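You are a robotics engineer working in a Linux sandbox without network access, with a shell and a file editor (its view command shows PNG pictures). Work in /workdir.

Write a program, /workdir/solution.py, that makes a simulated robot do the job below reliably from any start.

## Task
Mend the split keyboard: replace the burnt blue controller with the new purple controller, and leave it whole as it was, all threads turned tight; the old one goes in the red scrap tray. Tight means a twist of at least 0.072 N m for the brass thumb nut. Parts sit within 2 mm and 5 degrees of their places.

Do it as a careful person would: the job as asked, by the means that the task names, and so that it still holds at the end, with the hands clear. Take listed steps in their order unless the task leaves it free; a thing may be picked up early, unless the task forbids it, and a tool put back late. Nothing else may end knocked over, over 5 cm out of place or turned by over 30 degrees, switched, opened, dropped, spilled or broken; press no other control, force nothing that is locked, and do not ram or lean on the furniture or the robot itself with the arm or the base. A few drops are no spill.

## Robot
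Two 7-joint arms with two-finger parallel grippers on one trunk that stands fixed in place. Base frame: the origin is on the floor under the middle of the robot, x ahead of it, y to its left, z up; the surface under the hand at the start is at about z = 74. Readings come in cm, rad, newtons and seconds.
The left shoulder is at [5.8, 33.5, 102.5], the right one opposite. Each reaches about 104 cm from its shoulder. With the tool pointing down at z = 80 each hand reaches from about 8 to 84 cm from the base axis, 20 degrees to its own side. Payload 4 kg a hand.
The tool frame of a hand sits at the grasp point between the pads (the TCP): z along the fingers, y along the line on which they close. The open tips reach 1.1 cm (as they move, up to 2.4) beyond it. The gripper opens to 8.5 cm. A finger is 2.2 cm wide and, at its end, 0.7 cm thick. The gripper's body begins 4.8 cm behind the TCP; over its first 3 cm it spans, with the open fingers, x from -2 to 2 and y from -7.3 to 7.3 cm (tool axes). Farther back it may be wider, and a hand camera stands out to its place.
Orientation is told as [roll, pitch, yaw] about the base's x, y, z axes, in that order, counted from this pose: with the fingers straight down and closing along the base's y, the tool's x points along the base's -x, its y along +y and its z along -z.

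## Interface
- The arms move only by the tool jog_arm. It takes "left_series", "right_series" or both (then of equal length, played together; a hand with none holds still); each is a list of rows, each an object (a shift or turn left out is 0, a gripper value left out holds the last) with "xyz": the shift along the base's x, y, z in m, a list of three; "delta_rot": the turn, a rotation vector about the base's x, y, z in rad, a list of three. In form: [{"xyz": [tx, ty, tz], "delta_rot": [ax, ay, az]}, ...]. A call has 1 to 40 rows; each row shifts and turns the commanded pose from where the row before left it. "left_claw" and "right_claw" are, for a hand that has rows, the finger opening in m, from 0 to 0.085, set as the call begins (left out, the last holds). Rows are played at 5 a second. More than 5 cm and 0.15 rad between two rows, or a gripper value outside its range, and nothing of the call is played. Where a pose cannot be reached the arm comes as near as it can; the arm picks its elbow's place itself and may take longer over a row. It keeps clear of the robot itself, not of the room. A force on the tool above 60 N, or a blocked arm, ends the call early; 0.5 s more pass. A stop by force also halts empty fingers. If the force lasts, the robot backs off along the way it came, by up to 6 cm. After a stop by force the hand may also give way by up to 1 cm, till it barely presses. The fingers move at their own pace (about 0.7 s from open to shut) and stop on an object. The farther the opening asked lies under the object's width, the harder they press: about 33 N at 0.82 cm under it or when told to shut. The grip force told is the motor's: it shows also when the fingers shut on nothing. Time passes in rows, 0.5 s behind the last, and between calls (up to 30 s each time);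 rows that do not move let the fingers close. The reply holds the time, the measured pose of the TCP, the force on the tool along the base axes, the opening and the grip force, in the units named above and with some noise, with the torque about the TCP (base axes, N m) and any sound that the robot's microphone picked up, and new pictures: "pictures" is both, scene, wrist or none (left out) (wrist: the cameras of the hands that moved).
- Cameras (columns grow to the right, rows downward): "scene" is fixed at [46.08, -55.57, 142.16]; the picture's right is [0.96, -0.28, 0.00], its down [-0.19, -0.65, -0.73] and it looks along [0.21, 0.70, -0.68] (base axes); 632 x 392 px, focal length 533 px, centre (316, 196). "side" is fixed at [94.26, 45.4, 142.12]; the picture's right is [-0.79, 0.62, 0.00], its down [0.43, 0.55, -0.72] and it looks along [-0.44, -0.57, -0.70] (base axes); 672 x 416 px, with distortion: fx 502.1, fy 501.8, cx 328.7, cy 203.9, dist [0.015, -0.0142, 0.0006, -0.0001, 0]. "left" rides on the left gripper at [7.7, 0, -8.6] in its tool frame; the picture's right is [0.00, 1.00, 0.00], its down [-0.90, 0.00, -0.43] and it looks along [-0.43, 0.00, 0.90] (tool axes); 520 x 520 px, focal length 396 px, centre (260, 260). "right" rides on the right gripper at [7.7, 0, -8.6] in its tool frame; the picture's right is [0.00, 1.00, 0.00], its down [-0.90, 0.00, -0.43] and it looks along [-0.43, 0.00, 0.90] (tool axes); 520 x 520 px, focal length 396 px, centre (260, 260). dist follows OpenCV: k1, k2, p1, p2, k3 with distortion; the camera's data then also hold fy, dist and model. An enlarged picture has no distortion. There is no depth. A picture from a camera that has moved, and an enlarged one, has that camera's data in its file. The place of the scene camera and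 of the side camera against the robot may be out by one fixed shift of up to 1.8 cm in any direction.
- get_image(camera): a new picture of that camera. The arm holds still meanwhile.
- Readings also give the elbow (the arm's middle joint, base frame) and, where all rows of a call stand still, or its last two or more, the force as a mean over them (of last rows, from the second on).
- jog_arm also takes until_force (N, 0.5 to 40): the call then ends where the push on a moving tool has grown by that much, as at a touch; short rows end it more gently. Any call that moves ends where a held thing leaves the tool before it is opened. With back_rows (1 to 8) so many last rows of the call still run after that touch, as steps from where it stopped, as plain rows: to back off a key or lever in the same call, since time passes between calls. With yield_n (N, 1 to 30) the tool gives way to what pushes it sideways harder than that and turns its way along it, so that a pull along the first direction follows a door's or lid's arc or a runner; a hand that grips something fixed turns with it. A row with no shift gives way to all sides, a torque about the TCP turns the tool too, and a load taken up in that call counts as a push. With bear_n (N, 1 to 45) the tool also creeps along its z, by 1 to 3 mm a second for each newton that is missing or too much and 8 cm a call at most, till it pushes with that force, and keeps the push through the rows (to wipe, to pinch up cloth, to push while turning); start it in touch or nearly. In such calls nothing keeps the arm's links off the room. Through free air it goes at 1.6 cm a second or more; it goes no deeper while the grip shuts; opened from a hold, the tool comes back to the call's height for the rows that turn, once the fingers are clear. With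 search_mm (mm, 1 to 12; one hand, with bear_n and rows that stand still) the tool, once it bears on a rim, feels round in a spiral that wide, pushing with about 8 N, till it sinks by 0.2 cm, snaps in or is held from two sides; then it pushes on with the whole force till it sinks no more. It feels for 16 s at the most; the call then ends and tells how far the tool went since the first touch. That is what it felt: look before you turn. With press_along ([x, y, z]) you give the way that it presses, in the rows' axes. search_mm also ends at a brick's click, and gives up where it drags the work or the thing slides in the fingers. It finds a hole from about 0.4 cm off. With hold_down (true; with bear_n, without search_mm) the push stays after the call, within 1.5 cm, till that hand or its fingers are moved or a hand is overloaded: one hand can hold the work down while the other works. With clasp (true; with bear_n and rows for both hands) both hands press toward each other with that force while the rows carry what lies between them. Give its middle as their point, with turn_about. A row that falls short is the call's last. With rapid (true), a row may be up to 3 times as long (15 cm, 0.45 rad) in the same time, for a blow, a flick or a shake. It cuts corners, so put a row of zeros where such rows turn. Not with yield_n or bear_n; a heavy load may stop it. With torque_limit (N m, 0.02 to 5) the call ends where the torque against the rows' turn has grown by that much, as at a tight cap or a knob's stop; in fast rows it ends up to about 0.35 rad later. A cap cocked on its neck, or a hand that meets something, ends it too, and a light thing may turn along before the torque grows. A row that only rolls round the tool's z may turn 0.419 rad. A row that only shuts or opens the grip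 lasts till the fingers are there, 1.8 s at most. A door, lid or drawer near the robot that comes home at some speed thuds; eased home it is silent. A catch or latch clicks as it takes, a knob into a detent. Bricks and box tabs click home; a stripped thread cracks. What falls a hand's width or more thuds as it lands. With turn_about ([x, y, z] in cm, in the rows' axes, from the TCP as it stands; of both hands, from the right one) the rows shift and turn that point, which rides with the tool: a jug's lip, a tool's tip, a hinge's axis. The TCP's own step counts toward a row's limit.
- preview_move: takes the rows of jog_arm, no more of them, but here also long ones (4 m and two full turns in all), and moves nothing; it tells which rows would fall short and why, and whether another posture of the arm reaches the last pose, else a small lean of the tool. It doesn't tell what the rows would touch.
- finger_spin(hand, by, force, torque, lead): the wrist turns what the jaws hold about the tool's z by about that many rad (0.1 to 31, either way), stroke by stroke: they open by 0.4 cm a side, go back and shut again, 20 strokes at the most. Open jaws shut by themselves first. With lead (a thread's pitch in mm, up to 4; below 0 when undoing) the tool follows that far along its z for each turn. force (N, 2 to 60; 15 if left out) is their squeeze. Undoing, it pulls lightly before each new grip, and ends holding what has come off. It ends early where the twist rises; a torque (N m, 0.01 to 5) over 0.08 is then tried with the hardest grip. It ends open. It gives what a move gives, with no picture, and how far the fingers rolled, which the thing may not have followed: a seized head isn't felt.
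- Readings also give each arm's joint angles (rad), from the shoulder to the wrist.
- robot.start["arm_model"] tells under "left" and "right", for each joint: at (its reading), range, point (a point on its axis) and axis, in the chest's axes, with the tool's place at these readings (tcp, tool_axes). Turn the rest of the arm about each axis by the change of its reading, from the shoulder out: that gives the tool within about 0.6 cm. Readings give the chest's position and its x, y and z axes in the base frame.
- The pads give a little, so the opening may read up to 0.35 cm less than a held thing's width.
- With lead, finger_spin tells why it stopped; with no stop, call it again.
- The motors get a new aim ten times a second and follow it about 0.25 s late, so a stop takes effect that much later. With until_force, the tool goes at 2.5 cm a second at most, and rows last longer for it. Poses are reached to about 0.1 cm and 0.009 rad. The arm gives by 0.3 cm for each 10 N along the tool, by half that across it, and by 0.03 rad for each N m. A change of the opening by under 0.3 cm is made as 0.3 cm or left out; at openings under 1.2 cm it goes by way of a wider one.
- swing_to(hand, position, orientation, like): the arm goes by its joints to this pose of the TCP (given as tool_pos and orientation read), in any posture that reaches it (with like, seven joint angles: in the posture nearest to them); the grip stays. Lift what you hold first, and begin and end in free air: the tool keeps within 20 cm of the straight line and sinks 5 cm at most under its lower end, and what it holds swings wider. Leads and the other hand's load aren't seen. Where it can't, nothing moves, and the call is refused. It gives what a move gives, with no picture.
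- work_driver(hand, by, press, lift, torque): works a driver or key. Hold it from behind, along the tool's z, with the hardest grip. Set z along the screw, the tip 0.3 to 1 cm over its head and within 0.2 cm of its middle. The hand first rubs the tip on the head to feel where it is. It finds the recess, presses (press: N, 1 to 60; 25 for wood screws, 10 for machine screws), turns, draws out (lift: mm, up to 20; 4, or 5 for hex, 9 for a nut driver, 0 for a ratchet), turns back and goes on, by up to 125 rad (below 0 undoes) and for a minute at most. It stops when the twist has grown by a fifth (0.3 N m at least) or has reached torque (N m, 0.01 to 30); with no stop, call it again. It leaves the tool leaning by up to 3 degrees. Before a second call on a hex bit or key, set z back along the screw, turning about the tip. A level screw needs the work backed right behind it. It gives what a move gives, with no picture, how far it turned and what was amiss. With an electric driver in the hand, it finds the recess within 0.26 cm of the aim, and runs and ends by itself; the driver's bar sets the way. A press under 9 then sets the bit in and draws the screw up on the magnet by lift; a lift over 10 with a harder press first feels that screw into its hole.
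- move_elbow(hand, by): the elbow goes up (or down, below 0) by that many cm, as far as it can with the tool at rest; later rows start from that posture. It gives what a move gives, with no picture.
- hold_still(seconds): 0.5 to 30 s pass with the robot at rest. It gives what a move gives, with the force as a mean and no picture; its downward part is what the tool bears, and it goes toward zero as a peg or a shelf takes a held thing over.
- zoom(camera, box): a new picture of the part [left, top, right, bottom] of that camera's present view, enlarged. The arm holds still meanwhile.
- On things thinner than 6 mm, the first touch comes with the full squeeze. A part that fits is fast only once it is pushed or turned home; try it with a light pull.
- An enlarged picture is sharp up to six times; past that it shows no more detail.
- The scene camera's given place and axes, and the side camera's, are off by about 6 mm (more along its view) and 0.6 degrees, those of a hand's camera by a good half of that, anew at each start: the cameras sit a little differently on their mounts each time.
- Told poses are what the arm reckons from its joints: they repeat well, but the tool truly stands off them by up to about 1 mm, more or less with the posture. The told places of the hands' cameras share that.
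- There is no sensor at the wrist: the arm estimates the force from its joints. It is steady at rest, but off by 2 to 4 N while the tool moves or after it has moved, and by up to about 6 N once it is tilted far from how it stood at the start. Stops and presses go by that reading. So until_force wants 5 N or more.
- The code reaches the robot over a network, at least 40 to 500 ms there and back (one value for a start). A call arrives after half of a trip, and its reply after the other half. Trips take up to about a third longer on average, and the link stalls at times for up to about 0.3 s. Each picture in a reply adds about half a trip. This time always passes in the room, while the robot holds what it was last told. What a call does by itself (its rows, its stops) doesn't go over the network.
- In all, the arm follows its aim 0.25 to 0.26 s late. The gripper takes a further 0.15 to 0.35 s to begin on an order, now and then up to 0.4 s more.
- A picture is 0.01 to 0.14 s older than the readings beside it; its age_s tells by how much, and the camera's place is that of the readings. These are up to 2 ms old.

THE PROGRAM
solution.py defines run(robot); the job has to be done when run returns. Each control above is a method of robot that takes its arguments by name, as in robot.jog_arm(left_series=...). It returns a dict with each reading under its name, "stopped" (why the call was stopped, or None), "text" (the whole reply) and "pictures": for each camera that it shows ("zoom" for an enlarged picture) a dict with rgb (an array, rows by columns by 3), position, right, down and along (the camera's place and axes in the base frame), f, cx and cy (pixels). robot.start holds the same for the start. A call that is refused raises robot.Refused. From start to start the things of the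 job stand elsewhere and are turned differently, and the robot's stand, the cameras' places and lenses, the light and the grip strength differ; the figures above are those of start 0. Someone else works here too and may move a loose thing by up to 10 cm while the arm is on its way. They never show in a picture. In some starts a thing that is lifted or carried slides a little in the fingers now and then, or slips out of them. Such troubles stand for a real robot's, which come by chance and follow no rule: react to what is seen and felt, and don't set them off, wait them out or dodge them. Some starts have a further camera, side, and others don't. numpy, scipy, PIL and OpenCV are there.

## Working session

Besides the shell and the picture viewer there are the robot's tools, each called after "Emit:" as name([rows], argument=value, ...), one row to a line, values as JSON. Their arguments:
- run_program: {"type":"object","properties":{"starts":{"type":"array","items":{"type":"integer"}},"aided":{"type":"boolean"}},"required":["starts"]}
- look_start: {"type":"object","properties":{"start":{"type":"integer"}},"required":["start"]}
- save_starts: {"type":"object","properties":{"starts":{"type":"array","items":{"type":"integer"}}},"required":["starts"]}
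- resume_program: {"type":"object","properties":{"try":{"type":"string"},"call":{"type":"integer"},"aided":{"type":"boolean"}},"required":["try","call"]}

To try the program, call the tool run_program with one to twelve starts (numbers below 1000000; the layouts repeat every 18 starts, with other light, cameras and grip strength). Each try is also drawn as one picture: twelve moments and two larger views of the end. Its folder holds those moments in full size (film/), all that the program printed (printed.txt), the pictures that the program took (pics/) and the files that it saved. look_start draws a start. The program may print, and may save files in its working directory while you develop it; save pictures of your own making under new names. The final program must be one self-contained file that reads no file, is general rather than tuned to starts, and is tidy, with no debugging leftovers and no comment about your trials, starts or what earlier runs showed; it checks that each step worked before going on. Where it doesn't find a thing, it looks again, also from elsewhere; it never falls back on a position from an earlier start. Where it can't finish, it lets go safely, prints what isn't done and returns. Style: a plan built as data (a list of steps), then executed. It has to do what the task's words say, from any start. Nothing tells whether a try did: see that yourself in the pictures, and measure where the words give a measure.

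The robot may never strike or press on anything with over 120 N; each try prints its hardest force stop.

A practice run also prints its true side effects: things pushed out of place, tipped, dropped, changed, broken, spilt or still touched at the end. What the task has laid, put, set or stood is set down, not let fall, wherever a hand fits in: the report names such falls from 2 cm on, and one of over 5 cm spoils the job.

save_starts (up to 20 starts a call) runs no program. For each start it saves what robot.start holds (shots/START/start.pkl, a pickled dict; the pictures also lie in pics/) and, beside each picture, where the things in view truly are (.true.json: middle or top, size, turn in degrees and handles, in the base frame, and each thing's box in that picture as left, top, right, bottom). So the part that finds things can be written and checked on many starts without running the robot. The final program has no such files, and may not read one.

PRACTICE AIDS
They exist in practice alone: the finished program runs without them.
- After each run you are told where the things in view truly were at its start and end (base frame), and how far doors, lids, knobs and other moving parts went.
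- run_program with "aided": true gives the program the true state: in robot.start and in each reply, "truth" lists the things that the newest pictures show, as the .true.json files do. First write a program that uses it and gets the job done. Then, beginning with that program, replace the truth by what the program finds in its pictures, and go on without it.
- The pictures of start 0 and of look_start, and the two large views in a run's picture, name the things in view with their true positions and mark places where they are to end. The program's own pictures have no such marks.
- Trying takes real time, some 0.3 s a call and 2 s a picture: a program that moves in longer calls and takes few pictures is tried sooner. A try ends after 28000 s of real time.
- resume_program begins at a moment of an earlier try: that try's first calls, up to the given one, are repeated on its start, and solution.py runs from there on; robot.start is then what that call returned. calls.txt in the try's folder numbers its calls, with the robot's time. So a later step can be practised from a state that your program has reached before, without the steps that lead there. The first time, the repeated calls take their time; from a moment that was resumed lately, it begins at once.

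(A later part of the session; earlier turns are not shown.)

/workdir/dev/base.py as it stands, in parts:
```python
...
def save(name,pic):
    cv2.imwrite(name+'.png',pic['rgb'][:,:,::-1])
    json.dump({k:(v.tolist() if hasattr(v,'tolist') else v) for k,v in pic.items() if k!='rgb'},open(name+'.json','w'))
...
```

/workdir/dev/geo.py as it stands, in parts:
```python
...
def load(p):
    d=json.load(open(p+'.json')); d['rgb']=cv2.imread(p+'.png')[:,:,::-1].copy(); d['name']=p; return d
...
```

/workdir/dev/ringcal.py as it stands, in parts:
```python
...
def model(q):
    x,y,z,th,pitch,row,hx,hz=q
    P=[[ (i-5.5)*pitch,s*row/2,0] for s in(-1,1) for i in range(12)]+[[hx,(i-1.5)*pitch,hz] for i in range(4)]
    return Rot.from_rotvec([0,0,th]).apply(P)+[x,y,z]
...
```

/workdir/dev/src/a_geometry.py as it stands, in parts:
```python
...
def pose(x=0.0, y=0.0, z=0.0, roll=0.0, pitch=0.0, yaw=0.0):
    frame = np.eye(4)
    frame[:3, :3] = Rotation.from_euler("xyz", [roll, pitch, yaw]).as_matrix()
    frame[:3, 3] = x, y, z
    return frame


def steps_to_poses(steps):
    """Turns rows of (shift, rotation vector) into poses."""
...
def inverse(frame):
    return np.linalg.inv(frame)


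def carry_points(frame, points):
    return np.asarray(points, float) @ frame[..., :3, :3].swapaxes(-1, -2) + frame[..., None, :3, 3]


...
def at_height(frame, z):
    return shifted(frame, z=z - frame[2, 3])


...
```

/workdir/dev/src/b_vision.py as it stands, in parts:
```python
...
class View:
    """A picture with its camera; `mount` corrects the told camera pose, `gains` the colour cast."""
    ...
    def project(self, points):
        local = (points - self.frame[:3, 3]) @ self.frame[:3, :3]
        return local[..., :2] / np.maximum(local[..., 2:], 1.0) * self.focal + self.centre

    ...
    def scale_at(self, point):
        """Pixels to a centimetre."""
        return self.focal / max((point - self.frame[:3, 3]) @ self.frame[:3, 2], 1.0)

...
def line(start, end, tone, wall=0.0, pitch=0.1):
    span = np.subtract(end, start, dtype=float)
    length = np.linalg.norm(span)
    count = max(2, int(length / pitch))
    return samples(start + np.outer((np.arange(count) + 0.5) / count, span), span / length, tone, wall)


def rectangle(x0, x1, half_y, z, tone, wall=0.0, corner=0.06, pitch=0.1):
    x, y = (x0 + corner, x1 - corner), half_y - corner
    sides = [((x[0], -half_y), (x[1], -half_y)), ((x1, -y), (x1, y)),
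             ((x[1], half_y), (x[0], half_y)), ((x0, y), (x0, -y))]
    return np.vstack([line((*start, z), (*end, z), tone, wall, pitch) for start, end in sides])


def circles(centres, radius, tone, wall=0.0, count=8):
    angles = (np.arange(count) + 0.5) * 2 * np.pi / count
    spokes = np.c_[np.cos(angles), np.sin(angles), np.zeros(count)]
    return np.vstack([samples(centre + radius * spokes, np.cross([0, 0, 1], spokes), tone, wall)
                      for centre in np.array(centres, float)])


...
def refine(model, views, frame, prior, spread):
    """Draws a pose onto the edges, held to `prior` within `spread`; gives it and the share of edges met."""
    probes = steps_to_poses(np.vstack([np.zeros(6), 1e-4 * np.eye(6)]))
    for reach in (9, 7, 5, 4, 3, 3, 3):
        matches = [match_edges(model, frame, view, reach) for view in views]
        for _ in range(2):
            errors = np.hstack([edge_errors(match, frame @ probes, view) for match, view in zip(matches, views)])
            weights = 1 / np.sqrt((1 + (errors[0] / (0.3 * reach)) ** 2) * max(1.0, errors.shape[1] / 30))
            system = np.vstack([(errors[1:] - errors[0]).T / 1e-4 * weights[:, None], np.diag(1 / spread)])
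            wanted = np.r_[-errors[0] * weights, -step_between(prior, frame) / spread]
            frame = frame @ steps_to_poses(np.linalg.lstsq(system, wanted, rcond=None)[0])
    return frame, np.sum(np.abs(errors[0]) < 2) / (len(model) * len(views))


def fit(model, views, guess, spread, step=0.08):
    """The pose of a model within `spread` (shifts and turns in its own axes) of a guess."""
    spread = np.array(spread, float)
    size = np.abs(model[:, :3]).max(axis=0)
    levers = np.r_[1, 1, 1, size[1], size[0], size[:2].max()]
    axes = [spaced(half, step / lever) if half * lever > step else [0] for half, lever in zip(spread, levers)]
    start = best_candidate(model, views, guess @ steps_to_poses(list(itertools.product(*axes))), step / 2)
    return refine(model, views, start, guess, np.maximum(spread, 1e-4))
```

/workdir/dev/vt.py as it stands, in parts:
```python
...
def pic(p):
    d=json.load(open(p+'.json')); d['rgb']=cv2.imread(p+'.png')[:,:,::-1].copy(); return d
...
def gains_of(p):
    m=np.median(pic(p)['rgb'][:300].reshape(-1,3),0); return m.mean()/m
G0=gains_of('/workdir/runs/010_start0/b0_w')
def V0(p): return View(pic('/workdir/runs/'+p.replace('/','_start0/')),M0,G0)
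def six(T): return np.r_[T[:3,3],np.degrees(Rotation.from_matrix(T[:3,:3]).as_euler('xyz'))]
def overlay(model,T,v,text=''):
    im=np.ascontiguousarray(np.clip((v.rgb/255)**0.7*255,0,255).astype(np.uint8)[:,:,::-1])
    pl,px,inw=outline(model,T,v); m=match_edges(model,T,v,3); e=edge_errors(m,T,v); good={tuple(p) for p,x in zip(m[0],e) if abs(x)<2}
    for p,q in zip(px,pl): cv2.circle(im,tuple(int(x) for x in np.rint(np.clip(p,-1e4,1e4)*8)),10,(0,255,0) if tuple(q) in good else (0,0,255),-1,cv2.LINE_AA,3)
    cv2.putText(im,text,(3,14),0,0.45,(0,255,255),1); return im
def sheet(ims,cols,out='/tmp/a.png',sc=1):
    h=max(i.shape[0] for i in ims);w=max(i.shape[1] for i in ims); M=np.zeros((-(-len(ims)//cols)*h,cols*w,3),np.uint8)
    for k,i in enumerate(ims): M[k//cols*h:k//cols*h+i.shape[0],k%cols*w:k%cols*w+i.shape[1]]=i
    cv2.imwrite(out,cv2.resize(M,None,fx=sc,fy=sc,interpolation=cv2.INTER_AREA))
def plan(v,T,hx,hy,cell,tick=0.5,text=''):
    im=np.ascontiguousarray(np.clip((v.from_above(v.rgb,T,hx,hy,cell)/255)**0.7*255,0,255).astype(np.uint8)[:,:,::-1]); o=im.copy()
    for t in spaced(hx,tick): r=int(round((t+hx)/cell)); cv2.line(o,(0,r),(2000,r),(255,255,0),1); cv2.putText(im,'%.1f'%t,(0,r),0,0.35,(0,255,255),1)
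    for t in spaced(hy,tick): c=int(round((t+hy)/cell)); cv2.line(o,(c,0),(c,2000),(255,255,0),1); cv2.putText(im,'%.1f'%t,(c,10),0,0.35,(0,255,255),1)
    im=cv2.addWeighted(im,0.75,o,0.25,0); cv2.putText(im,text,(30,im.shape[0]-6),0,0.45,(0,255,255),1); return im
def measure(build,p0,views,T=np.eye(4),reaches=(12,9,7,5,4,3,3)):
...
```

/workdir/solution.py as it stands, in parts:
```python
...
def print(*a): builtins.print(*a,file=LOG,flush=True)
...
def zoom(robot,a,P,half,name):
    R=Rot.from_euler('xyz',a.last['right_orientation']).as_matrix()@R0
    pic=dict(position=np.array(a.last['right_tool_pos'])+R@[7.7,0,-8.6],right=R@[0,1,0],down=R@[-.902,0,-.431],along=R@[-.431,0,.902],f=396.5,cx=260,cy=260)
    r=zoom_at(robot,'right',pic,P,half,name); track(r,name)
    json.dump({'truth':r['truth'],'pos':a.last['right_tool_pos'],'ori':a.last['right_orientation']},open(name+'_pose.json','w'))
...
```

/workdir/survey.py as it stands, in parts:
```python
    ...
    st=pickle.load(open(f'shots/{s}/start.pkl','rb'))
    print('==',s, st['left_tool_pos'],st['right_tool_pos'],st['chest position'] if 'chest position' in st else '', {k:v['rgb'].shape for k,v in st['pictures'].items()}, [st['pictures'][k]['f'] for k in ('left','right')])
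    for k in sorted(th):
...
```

```bash
cd /workdir; cat > dev/src/c_parts.py <<'E'
# ---------------------------------------------------------------- the things of the job
# The keyboard's axes have their origin on the table, midway between the studs; x runs toward the
# USB end, y toward the keys. A part's origin is the middle of its top face (of its circuit board).

DARK, PAD, GOLD = (-0.33, -0.33, -0.33), (0, 1, -0.3), (1, 0.3, -0.8)
RED, GREEN, BLUE, PURPLE = (1, -1, 0), (-1, 1, 0), (-1, 0, 1), (0, -1, 1)
BRASS, BORE, ORANGE, BEIGE = (0.7, 0.3, -1), (0.5, -1.2, 0), (1, 0, -1), (2, 0, -2)

PIN_PITCH = 0.254
PIN_PLACES = [((index - 5.5) * PIN_PITCH, y) for index in range(12) for y in (-0.762, 0.762)]
HEADER_ROW = [(index - 1.5) * PIN_PITCH for index in range(4)]
STUDS = [(-3.2, 1.3), (3.2, -1.3)]
BOARD_TOP, KEY_TOP, STUD_TOP, NUT_TOP = 1.2, 2.08, 4.7, 4.9
THUMB_KEYS = [(-5.5, 2.35), (-4.4, 4.05), (-3.8, 5.85)]
LETTER_KEYS = [(x + row, 4.4 + 1.8 * column) for column, x in enumerate((1.05, 1.25, 1.55, 1.15, 0.65))
               for row in (-1.7, 0, 1.7)]
SOCKET_RINGS = circles([(0.8 + x, y, 1.63) for x, y in PIN_PLACES], 0.1, GOLD)
HEADER_RINGS = circles([(-1.4, y, 2.59) for y in HEADER_ROW], 0.1, GOLD, count=12)


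def moved(model, frame):
    return np.c_[carry_points(frame, model[:, :3]), model[:, 3:6] @ frame[:3, :3].T, model[:, 6:]]


def keyboard_edges():
    key = rectangle(-0.8, 0.8, 0.8, KEY_TOP, ORANGE, 0.3, corner=0.2, pitch=0.3)
    return np.vstack([moved(key, pose(x, y)) for x, y in THUMB_KEYS]
                     + [line((-1.45, 3.55, KEY_TOP), (3.55, 3.55, KEY_TOP), DARK, 0.5, 0.3)]
                     + [line((x - 2.5, y + 0.7, KEY_TOP), (x - 2.5, y - 0.7, KEY_TOP), DARK, 0.5, 0.3)
                        for x, y in LETTER_KEYS[1::3]])


def nut_edges():
    return np.vstack([circles([(0, 0, 0)], 0.19, BORE, count=24), circles([(0, 0, 0)], 0.772, BRASS, 1.1, 48)])


def guard_edges():
    return np.vstack([rectangle(-3.9, 3.9, 1.9, 0, GREEN, 0.3, corner=0.5, pitch=0.2),
                      circles([(x, y, 0) for x, y in STUDS], -0.25, GREEN, 0.3, 12)])


def display_edges():
    return np.vstack([rectangle(-1.9, 1.9, 0.7, 0, RED, 0.12), rectangle(-1.3, 1.7, 0.62, 0.25, GREEN, 0.25)])


def held_display_edges():
    """What shows between the fingers: the pins, both ends, and the rear part of the sides."""
    x = -1.632
    pins = [line(start, end, GOLD, pitch=0.03) for y in HEADER_ROW for start, end in (
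        ((x, y - 0.032, -0.78), (x, y - 0.032, -0.66)), ((x, y + 0.032, -0.66), (x, y + 0.032, -0.78)),
        ((x, y + 0.02, -0.79), (x, y - 0.02, -0.79)))]
    return np.vstack(pins + [
        line((-1.9, 0.6, -0.12), (-1.9, -0.6, -0.12), RED, pitch=0.06),
        line((-1.3, 0.55, 0.25), (-1.3, -0.55, 0.25), GREEN, pitch=0.06),
        line((1.7, -0.55, 0.25), (1.7, 0.55, 0.25), DARK, pitch=0.04),
        line((1.2, -0.7, 0), (1.85, -0.7, 0), RED, pitch=0.04), line((1.85, 0.7, 0), (1.2, 0.7, 0), RED, pitch=0.04)])


def controller_edges(tone, burnt=False):
    pads = [(x, y, 0) for x, y in PIN_PLACES if not burnt or not -1.2 < x < 0.6]
    chip = [] if burnt else [rectangle(-0.75, -0.05, 0.35, 0.1, (0, 0, -1), 0.1)]
    return np.vstack([circles(pads, 0.093, PAD), rectangle(-1.65, 1.65, 0.9, 0, tone, 0.16, corner=0.12)] + chip)


E
cat > /tmp/m.py <<'E'
exec(open('/workdir/dev/vt.py').read())
import time
def calibrate(views,K):
    nut=nut_edges(); marks=[]
    for i,v in enumerate(views):
        for x,y in STUDS:
            T,s=fit(nut,[v],K@pose(x,y,NUT_TOP),(.9,.9,0,0,0,0))
            T,s2=refine(nut[:24],[v],T,T,np.array([.1,.1,1e-4,1e-4,1e-4,1e-4]))
            marks.append((v,np.array([x,y,NUT_TOP]),v.project(T[:3,3]),s,s2))
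    def res(p):
        M=steps_to_poses(p[:6]); Kp=K@pose(*p[6:9],yaw=p[9]); r=[]
        for v,X,uv,*_ in marks:
            v.frame=v.told@M; P=carry_points(Kp,X[None])[0]; r+=list((v.project(P)-uv)/v.scale_at(P)/.01)
        return np.r_[r,p[:3]/.4,p[3:6]/.008,p[8]/.05]
    s=least_squares(res,np.zeros(10),loss='soft_l1'); res(s.x)
    return steps_to_poses(s.x[:6]),K@pose(*s.x[6:9],yaw=s.x[9]),s,marks
ims=[]
for st in (1,2,7,12,14,15,22,27):
    d=f'/workdir/runs/013_start{st}/'; g=gains_of(d+'s0')
    tr={t['name']:t for t in json.load(open(d+'k1_pose.json'))['truth']}; c=np.array(tr['split keyboard half']['centre'])+[1.2,-5.2,0]
    t=time.time(); M,K,s,marks=calibrate([View(pic(d+'k%d'%i),np.eye(4),g) for i in range(5)],pose(c[0],c[1],74))
    print(st,'cal',six(M),'K',six(K)[[0,1,2,5]]-[c[0],c[1],74,0],'rms mm %.3f'%(np.sqrt(np.mean(s.fun[:20]**2))*.1),'minshare',np.min([m[3:] for m in marks],0),'%.1fs'%(time.time()-t))
    np.save(d+'mount.npy',M)
    for n in range(5):
        if st==15 and n==4: continue
        v=View(pic(d+'n%d'%n),M,g); ps=json.load(open(d+'n%d_pose.json'%n)); H=pose(*ps['pos'],*ps['ori'])
        if n==0: T,sh=fit(controller_edges(PURPLE),[v],at_height(H,75.2),(.4,.4,.05,0,0,.1)); print('    lying',six(T),round(sh,2),[t['centre'] for t in ps['truth'] if 'purple' in t['name']])
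        else: T,sh=fit(controller_edges(PURPLE),[v],H@pose(z=-2.05),(.5,.07,.4,.02,.2,.02)); print('    held',six(inverse(H)@T),round(sh,2))
E
python /tmp/m.py
```

```text
1 cal [ 0.013  0.075 -0.392  0.161  0.157 -0.569] K [-0.082 -0.095 -0.004  0.45 ] rms mm 0.050 minshare [0.583 0.833] 0.6s
    lying [ 66.944 -19.958  75.24   -0.229   0.287  -3.789] 0.94 [[67.1, -19.8, 75.0]]
    held [-0.126 -0.065 -2.048  0.064 -0.014  0.435] 0.81
    held [-0.115 -0.063 -2.112  0.018 -0.207  0.411] 0.85
    held [-0.141 -0.078 -2.092  0.026 -0.188  0.36 ] 0.84
    held [-0.117 -0.04  -2.087  0.024 -0.217  0.374] 0.84
2 cal [ 0.132  0.187 -0.126  0.078  0.196 -0.234] K [ 0.01   0.115 -0.003  0.227] rms mm 0.024 minshare [0.625 0.875] 0.6s
    lying [ 55.734 -10.626  75.245  -0.115   0.115 -15.888] 0.97 [[55.8, -10.7, 75.0]]
    held [-0.101  0.09  -2.005  0.123 -0.116  0.344] 0.83
    held [-0.083  0.106 -2.028  0.095 -0.191  0.339] 0.83
    held [-0.086  0.106 -1.999  0.119 -0.165  0.349] 0.82
    held [ 0.012  0.107 -2.166  0.134 -1.362  0.482] 0.67
7 cal [ 0.151  0.042 -0.506 -0.411 -0.269  0.305] K [-0.011  0.171 -0.004 -0.37 ] rms mm 0.056 minshare [0.583 0.833] 0.6s
    lying [ 62.695 -10.287  75.244  -0.229  -0.002 -27.688] 0.97 [[62.7, -10.4, 75.0]]
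    held [ 0.53   0.051 -2.77   0.26  -5.368  0.377] 0.45
    held [-0.007  0.11  -2.008  0.22  -0.166 -0.036] 0.83
    held [-0.019  0.107 -2.017  0.322 -0.166 -0.126] 0.84
    held [ 0.091  0.11  -2.176  0.061 -1.328 -0.037] 0.71
12 cal [ 0.004 -0.041 -0.3   -0.11  -0.05  -0.425] K [ 0.12   0.047 -0.003  0.474] rms mm 0.022 minshare [0.625 0.833] 0.6s
    lying [ 54.478 -23.646  75.252  -0.169   0.175 -27.076] 0.97 [[54.4, -23.7, 75.0]]
    held [ 0.04   0.079 -1.932  0.173 -0.121  0.541] 0.84
    held [-0.018  0.086 -1.969  0.139 -0.254  0.509] 0.84
    held [-0.007  0.048 -1.993  0.159 -0.274  0.533] 0.83
    held [ 0.003  0.031 -1.997  0.112 -0.278  0.515] 0.84
14 cal [ 0.079  0.03  -0.13  -0.1    0.063  0.298] K [-0.111  0.06  -0.002  0.141] rms mm 0.033 minshare [0.653 0.833] 0.6s
    lying [ 61.752 -28.536  75.251  -0.229   0.115  14.96 ] 0.95 [[61.9, -28.6, 75.0]]
    held [-0.005  0.074 -2.011  0.064  0.133 -0.378] 0.81
    held [ 0.287  0.078 -2.39  -1.259 -2.838  0.169] 0.52
    held [-0.     0.051 -2.023  0.017  0.003 -0.168] 0.82
    held [ 0.031  0.071 -1.995 -0.008 -0.032 -0.112] 0.81
15 cal [-0.133 -0.116  0.047  0.074  0.146 -0.089] K [ 0.041 -0.059  0.002  0.107] rms mm 0.026 minshare [0.667 0.833] 0.6s
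    lying [ 62.127 -27.56   75.23    0.229  -0.286 -21.008] 0.97 [[62.1, -27.5, 75.0]]
    held [ 0.045 -0.069 -1.989  0.326  0.476 -0.014] 0.82
    held [ 0.033 -0.098 -2.043  0.233  0.398  0.046] 0.84
    held [ 0.054 -0.042 -2.04   0.329  0.379 -0.016] 0.82
22 cal [-0.134 -0.036 -0.469  0.299 -0.313  0.566] K [ 0.109 -0.072 -0.003 -0.951] rms mm 0.050 minshare [0.611 0.833] 0.7s
    lying [ 57.699 -22.971  75.248   0.173  -0.054   3.892] 0.93 [[57.6, -22.9, 75.0]]
    held [ 0.338 -0.081 -2.46  -0.269 -3.195 -0.987] 0.49
    held [ 0.042 -0.101 -2.008 -0.01  -0.119 -0.72 ] 0.82
    held [ 0.052 -0.096 -2.018 -0.078 -0.126 -0.749] 0.82
    held [-0.015 -0.088 -1.998 -0.06   0.026 -0.777] 0.81
27 cal [ 0.002  0.046 -0.456  0.017  0.156 -0.167] K [ 0.161 -0.016 -0.004  0.542] rms mm 0.101 minshare [0.611 0.792] 0.7s
    lying [ 62.826 -15.972  75.223   0.116   0.171  10.48 ] 0.95 [[62.7, -15.9, 75.0]]
    held [ 0.023 -0.061 -2.038 -0.463 -0.131  0.35 ] 0.84
    held [ 0.042 -0.054 -2.072 -0.337 -0.163  0.396] 0.83
    held [ 0.058 -0.041 -2.055 -0.448 -0.18   0.4  ] 0.85
    held [ 0.061 -0.035 -2.081 -0.309 -0.227  0.438] 0.85
```

```bash
cd /workdir; python - <<'E'
s=open('dev/src/b_vision.py').read()
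s=s.replace("for reach in (9, 7, 5, 4, 3, 3, 3):","for reach in (10, 10, 8, 8, 6, 5, 4, 3, 3, 3):").replace("(errors[0] / (0.3 * reach))","(errors[0] / (0.08 * reach ** 2))").replace("for _ in range(2):\n            errors","for _ in range(3):\n            errors")
s=s.replace("""    return refine(model, views, start, guess, np.maximum(spread, 1e-4))""","""    return max((refine(model, views, frame, guess, spread) for frame in (guess, start)), key=lambda found: found[1])""")
s=s.replace("""    probes = steps_to_poses(np.vstack""","""    spread = np.maximum(spread, 1e-4)
    probes = steps_to_poses(np.vstack""")
open('dev/src/b_vision.py','w').write(s)
E
cat > /tmp/m.py <<'E'
exec(open('/workdir/dev/vt.py').read())
for st in (1,2,7,12,14,15,22,27):
    d=f'/workdir/runs/013_start{st}/'; g=gains_of(d+'s0'); M=np.load(d+'mount.npy'); o=[]
    for n in range(1,5):
        if st==15 and n==4: continue
        v=View(pic(d+'n%d'%n),M,g); ps=json.load(open(d+'n%d_pose.json'%n)); H=pose(*ps['pos'],*ps['ori'])
        T,sh=fit(controller_edges(PURPLE),[v],H@pose(.3,0,-2.25,pitch=.1),(.5,.07,.4,.02,.2,.02)); x=six(inverse(H)@T); o.append('%.2f %.2f %.1f (%.2f)'%(x[0],x[2],x[4],sh))
    print(st,*o,sep=' | ')
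ims=[]
for name,model,G in [('008/d1',held_display_edges(),(.9,0,-2)),('008/d2',held_display_edges(),(.9,0,-2)),('008/d3',held_display_edges(),(.9,0,-2)),('010/dd0',held_display_edges(),(.9,0,-2)),('010/e0',held_display_edges(),(.9,0,-2)),('010/e1',held_display_edges(),(.9,0,-2)),('011/e2',held_display_edges(),(.9,0,-2)),('011/e3',held_display_edges(),(.9,0,-2)),
   ('011/h0',guard_edges(),(0,0,-1.7)),('011/h1',guard_edges(),(0,0,-1.7)),('011/h2',guard_edges(),(0,0,-1.7)),('010/c1',controller_edges(BLUE,True),(0,0,-2.1)),('010/c3',controller_edges(BLUE,True),(0,0,-2.1))]+[('011/m%d%s'%(k,c),nut_edges(),(0,0,-1.45)) for k in (0,1) for c in 'bcd']:
    v=V0(name); ps=json.load(open('runs/'+name.replace('/','_start0/')+'_pose.json')); H=pose(*ps['right_tool_pos'],*ps['right_orientation'])
    T,sh=fit(model,[v],H@pose(*G),(.5,.07,.4,.02,.2,.02)); print(name,six(inverse(H)@T),round(sh,2)); ims.append(overlay(model,T,v,name))
sheet([ims[i] for i in (2,4,5,8,12,13)],3,sc=.9)
E
python /tmp/m.py
```

```text
1 | -0.12 -2.05 -0.0 (0.81) | -0.11 -2.11 -0.2 (0.84) | -0.14 -2.09 -0.2 (0.83) | -0.12 -2.09 -0.2 (0.84)
2 | -0.10 -2.01 -0.1 (0.83) | 0.25 -2.53 -4.3 (0.47) | 0.02 -2.16 -1.4 (0.69) | 0.60 -3.05 -7.9 (0.46)
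7 | 0.88 -3.27 -9.3 (0.50) | -0.01 -2.01 -0.2 (0.83) | 0.19 -2.33 -2.5 (0.49) | 0.80 -3.22 -9.1 (0.44)
12 | 0.04 -1.94 -0.1 (0.84) | -0.02 -1.97 -0.3 (0.84) | -0.01 -1.99 -0.3 (0.84) | 0.00 -2.00 -0.3 (0.84)
14 | -0.00 -2.01 0.1 (0.81) | 0.03 -2.01 -0.1 (0.81) | 0.00 -2.02 -0.0 (0.82) | 0.03 -2.00 -0.0 (0.81)
15 | 0.05 -1.99 0.5 (0.82) | 0.03 -2.04 0.4 (0.84) | 0.05 -2.04 0.4 (0.82)
22 | 0.93 -3.29 -9.0 (0.44) | 0.04 -2.01 -0.1 (0.82) | 0.05 -2.02 -0.1 (0.82) | -0.02 -2.00 0.0 (0.81)
27 | 0.02 -2.04 -0.1 (0.84) | 0.04 -2.07 -0.2 (0.83) | 0.06 -2.06 -0.2 (0.85) | 0.06 -2.08 -0.2 (0.85)
008/d1 [ 0.834  0.016 -2.083 -0.506 -0.472 -0.63 ] 0.77
008/d2 [ 0.789 -0.014 -2.02  -0.216  0.003  0.188] 1.0
008/d3 [ 0.8   -0.027 -2.012 -0.225 -0.011  0.279] 1.0
010/dd0 [ 0.854 -0.036 -2.05  -0.13  -0.419  0.276] 1.0
010/e0 [ 0.703  0.044 -1.952  0.076  0.076  0.286] 0.99
010/e1 [ 0.705 -0.032 -2.016 -0.082 -0.259  0.174] 0.98
011/e2 [ 0.709 -0.007 -2.038  0.127 -0.309  0.307] 0.96
011/e3 [ 0.786 -0.043 -2.063  0.246 -0.499  0.876] 0.83
011/h0 [-0.08   0.008 -1.778  0.221  0.201  0.501] 0.74
011/h1 [-0.025 -0.015 -1.772  0.342  0.026  0.509] 0.75
011/h2 [ 0.008 -0.009 -1.757  0.278 -0.087  0.478] 0.75
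010/c1 [ 0.007 -0.023 -2.101  0.109  2.253  0.554] 0.65
010/c3 [-0.045 -0.029 -2.086  0.101 -0.191  0.483] 0.66
011/m0b [ 0.156  0.053 -1.874 -1.366 -9.419  0.113] 0.6
011/m0c [ 0.126 -0.033 -1.788 -1.23  -9.812  0.105] 0.62
011/m0d [  0.15    0.004  -1.758  -0.998 -10.25    0.09 ] 0.67
011/m1b [  0.051   0.012  -1.843   0.183 -10.044  -0.016] 0.58
011/m1c [ 0.053 -0.009 -1.827 -0.355 -9.979  0.031] 0.61
011/m1d [  0.066  -0.014  -1.87    0.287 -10.11   -0.026] 0.6
```

View /tmp/a.png

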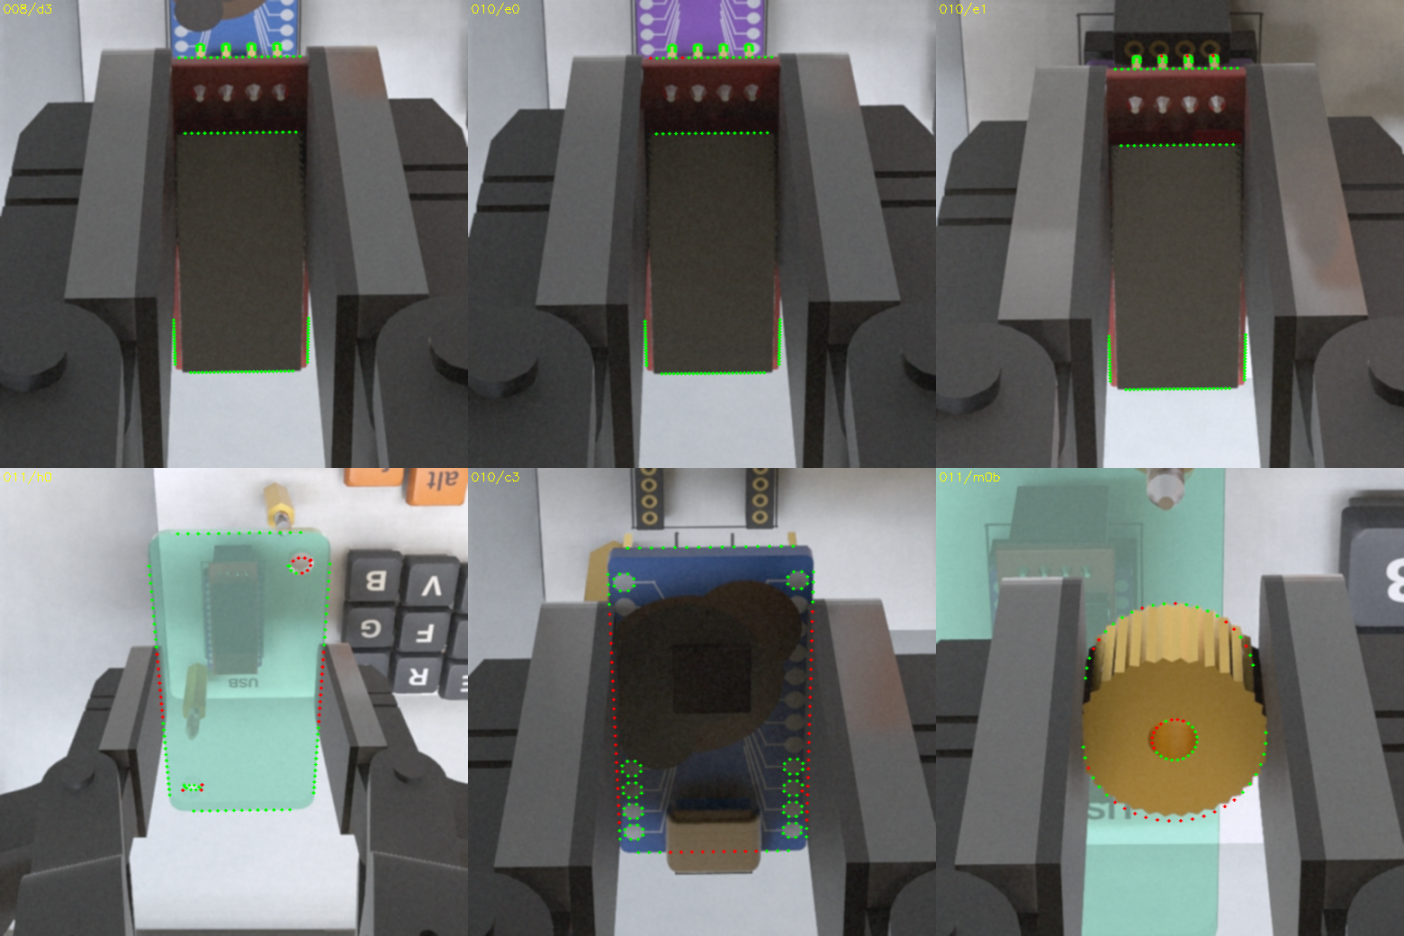

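```bash
cd /workdir; cat > /tmp/m.py <<'E'
exec(open('/workdir/dev/vt.py').read())
for st in (2,7,22):
    d=f'/workdir/runs/013_start{st}/'; g=gains_of(d+'s0'); M=np.load(d+'mount.npy'); o=[]
    for n in range(1,5):
        v=View(pic(d+'n%d'%n),M,g); ps=json.load(open(d+'n%d_pose.json'%n)); H=pose(*ps['pos'],*ps['ori'])
        T,sh=fit(controller_edges(PURPLE),[v],H@pose(.3,0,-2.25,pitch=.1),(.5,.12,.4,.02,.2,.02)); x=six(inverse(H)@T); o.append('%.2f %.2f %.1f (%.2f)'%(x[0],x[2],x[4],sh))
    print(st,*o,sep=' | ')
nut=lambda p:np.vstack([circles([(0,0,0)],p[0],BORE,0,24),circles([(0,0,0)],p[1],BRASS,p[2],96)])
for name in ['011/m%d%s'%(k,c) for k in (0,1) for c in 'abcd']:
    v=V0(name); ps=json.load(open('runs/'+name.replace('/','_start0/')+'_pose.json')); H=pose(*ps['right_tool_pos'],*ps['right_orientation'])
    G=H@pose(z=-1.45) if name[-1]!='a' else at_height(H,75.5)
    T,sh=fit(nut([.19,.77,.8])[:24],[v],G,(.4,.2,0,0,0,0)); 
    print(name,six(inverse(H)@T)[:3],sh,measure(nut,[.19,.77,.85],[v],T,(12,10,8,8,6,6)))
v=V0('011/h0');Tg,sh=fit(guard_edges(),[v],pose(65.2,-5.14,80.72),(.3,.1,.2,0,.05,.02))
sheet([cv2.imread('runs/006_start0/nut0.png'),cv2.imread('runs/006_start0/nut1.png'),cv2.imread('runs/005_start0/n3.png'),plan(v,Tg@pose(-3,1),1.3,1.3,.005,.2)],4,sc=.8)
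E
python /tmp/m.py
```

```text
2 | -0.10 -2.01 -0.1 (0.83) | -0.08 -2.03 -0.2 (0.83) | -0.09 -2.00 -0.2 (0.82) | -0.09 -2.02 -0.2 (0.82)
7 | -0.03 -1.98 -0.1 (0.84) | -0.01 -2.01 -0.2 (0.83) | -0.02 -2.02 -0.2 (0.84) | -0.01 -2.02 -0.2 (0.83)
22 | 0.01 -2.00 0.0 (0.83) | 0.04 -2.01 -0.1 (0.82) | 0.05 -2.02 -0.1 (0.82) | -0.02 -2.00 0.0 (0.82)
011/m0a [-0.022 -0.086 -8.41 ] 0.625 (array([0.201, 0.789, 0.746]), np.float64(0.9449833482646), 123)
011/m0b [-0.163  0.038 -1.45 ] 0.7083333333333334 (array([0.197, 0.761, 0.841]), np.float64(0.9399000827916097), 119)
011/m0c [-0.149 -0.06  -1.45 ] 0.6666666666666666 (array([0.2  , 0.786, 0.765]), np.float64(1.2447829907085861), 119)
011/m0d [-0.099 -0.001 -1.45 ] 0.7083333333333334 (array([0.2  , 0.781, 0.777]), np.float64(1.0824340351376236), 123)
011/m1a [-0.063 -0.175 -8.46 ] 0.5833333333333334 (array([0.201, 0.787, 0.753]), np.float64(1.0885920849190143), 123)
011/m1b [-0.255  0.016 -1.45 ] 0.75 (array([0.2  , 0.771, 0.785]), np.float64(1.0035128489511465), 122)
011/m1c [-0.242 -0.    -1.45 ] 0.6666666666666666 (array([0.2  , 0.776, 0.778]), np.float64(1.123859496763714), 119)
011/m1d [-0.256 -0.014 -1.45 ] 1.0 (array([0.198, 0.765, 0.797]), np.float64(0.7509872675120448), 123)
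```

View /tmp/a.png

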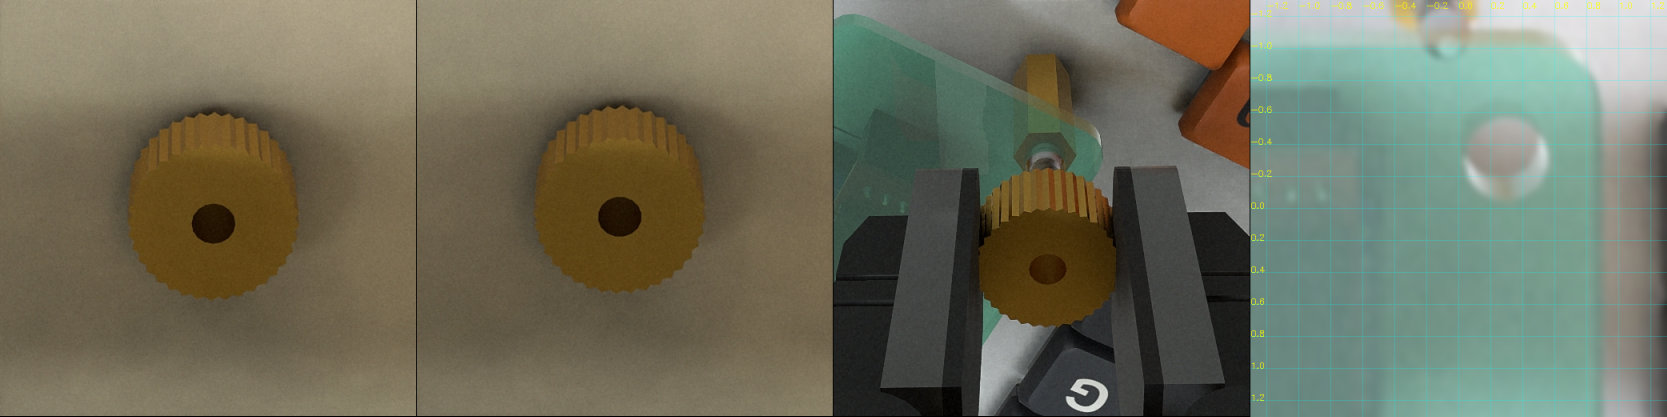

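```bash
cd /workdir; python - <<'E'
s=open('dev/src/c_parts.py').read()
s=s.replace("0.19, BORE, count=24), circles([(0, 0, 0)], 0.772, BRASS, 1.1, 48)","0.2, BORE, count=24), circles([(0, 0, 0)], 0.778, BRASS, 0.79, 67)")
s=s.replace("GREEN, 0.3, corner=0.5, pitch=0.2)","GREEN, corner=0.5, pitch=0.2)").replace("-0.25, GREEN, 0.3, 12)","-0.25, GREEN, count=16)")
open('dev/src/c_parts.py','w').write(s)
E
cat > /tmp/m.py <<'E'
exec(open('/workdir/dev/vt.py').read())
ims=[]
for name,model,G in [('011/h0',guard_edges(),(0,0,-1.7)),('011/h1',guard_edges(),(0,0,-1.7)),('011/h2',guard_edges(),(0,0,-1.7))]+[('011/m%d%s'%(k,c),nut_edges(),(0,0,-1.45)) for k in (0,1) for c in ['b','c','d','e0','f']]:
    v=V0(name); ps=json.load(open('runs/'+name.replace('/','_start0/')+'_pose.json')); H=pose(*ps['right_tool_pos'],*ps['right_orientation'])
    T,sh=fit(model,[v],H@pose(*G),(.5,.12,.4,.02,.2,.02 if 'h' in name else 0)); print(name,six(inverse(H)@T),round(sh,2),T[:3,3]); ims.append(overlay(model,T,v,name))
for n in ['011/h3']+['006/g%d'%i for i in range(5)]:
    v=V0(n); T,sh=fit(guard_edges(),[v],pose(65.2,-5.2,77.8) if n!='x' else 0,(.5,.5,.3,0,0,.05)); print(n,six(T),round(sh,2))
E
python /tmp/m.py
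```

```text
011/h0 [-0.179  0.008 -1.752  0.051 -0.684  0.517] 0.77 [65.019 -5.134 80.739]
011/h1 [-0.125 -0.016 -1.742  0.229 -0.824  0.516] 0.75 [65.063 -5.225 79.219]
011/h2 [-0.088 -0.01  -1.738  0.284 -1.002  0.509] 0.77 [65.12  -5.219 77.713]
011/m0b [-0.16   0.031 -1.468  0.466  0.146  0.001] 0.75 [61.883 -3.961 82.592]
011/m0c [-0.153 -0.051 -1.431  0.977 -0.22  -0.002] 0.86 [61.898 -3.952 80.219]
011/m0d [-0.121 -0.002 -1.408  0.376 -0.078 -0.   ] 0.84 [61.823 -3.967 79.312]
011/m0e0 [-0.175 -0.093 -1.414 -0.081  0.209 -0.   ] 0.99 [61.798 -3.966 79.276]
011/m0f [-0.044 -0.092 -1.293  0.172  0.219  0.   ] 0.98 [61.865 -3.826 78.897]
011/m1b [-0.218  0.019 -1.489 -0.016  0.204 -0.   ] 0.79 [68.195 -6.551 82.531]
011/m1c [-0.23  -0.006 -1.454  0.026  0.146  0.   ] 0.78 [68.183 -6.494 80.136]
011/m1d [-0.173 -0.013 -1.556  0.038  0.163  0.   ] 0.82 [68.2   -6.56  79.293]
011/m1e0 [-0.241 -0.022 -1.512 -0.111  0.314 -0.   ] 0.96 [68.201 -6.563 79.278]
011/m1f [-0.036  0.044 -1.426  0.03  -0.024 -0.   ] 0.93 [68.387 -6.607 78.914]
011/h3 [65.117 -5.228 77.765 -0.    -0.     0.186] 0.9
006/g0 [65.098 -5.301 77.75  -0.    -0.     0.104] 0.9
006/g1 [65.048 -5.279 77.782  0.    -0.     0.264] 0.75
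006/g2 [65.032 -5.218 79.712 -0.    -0.     0.254] 0.71
006/g3 [65.2 -5.2 77.8  0.   0.   0. ] 0.0
006/g4 [65.2 -5.2 77.8  0.   0.   0. ] 0.0
```

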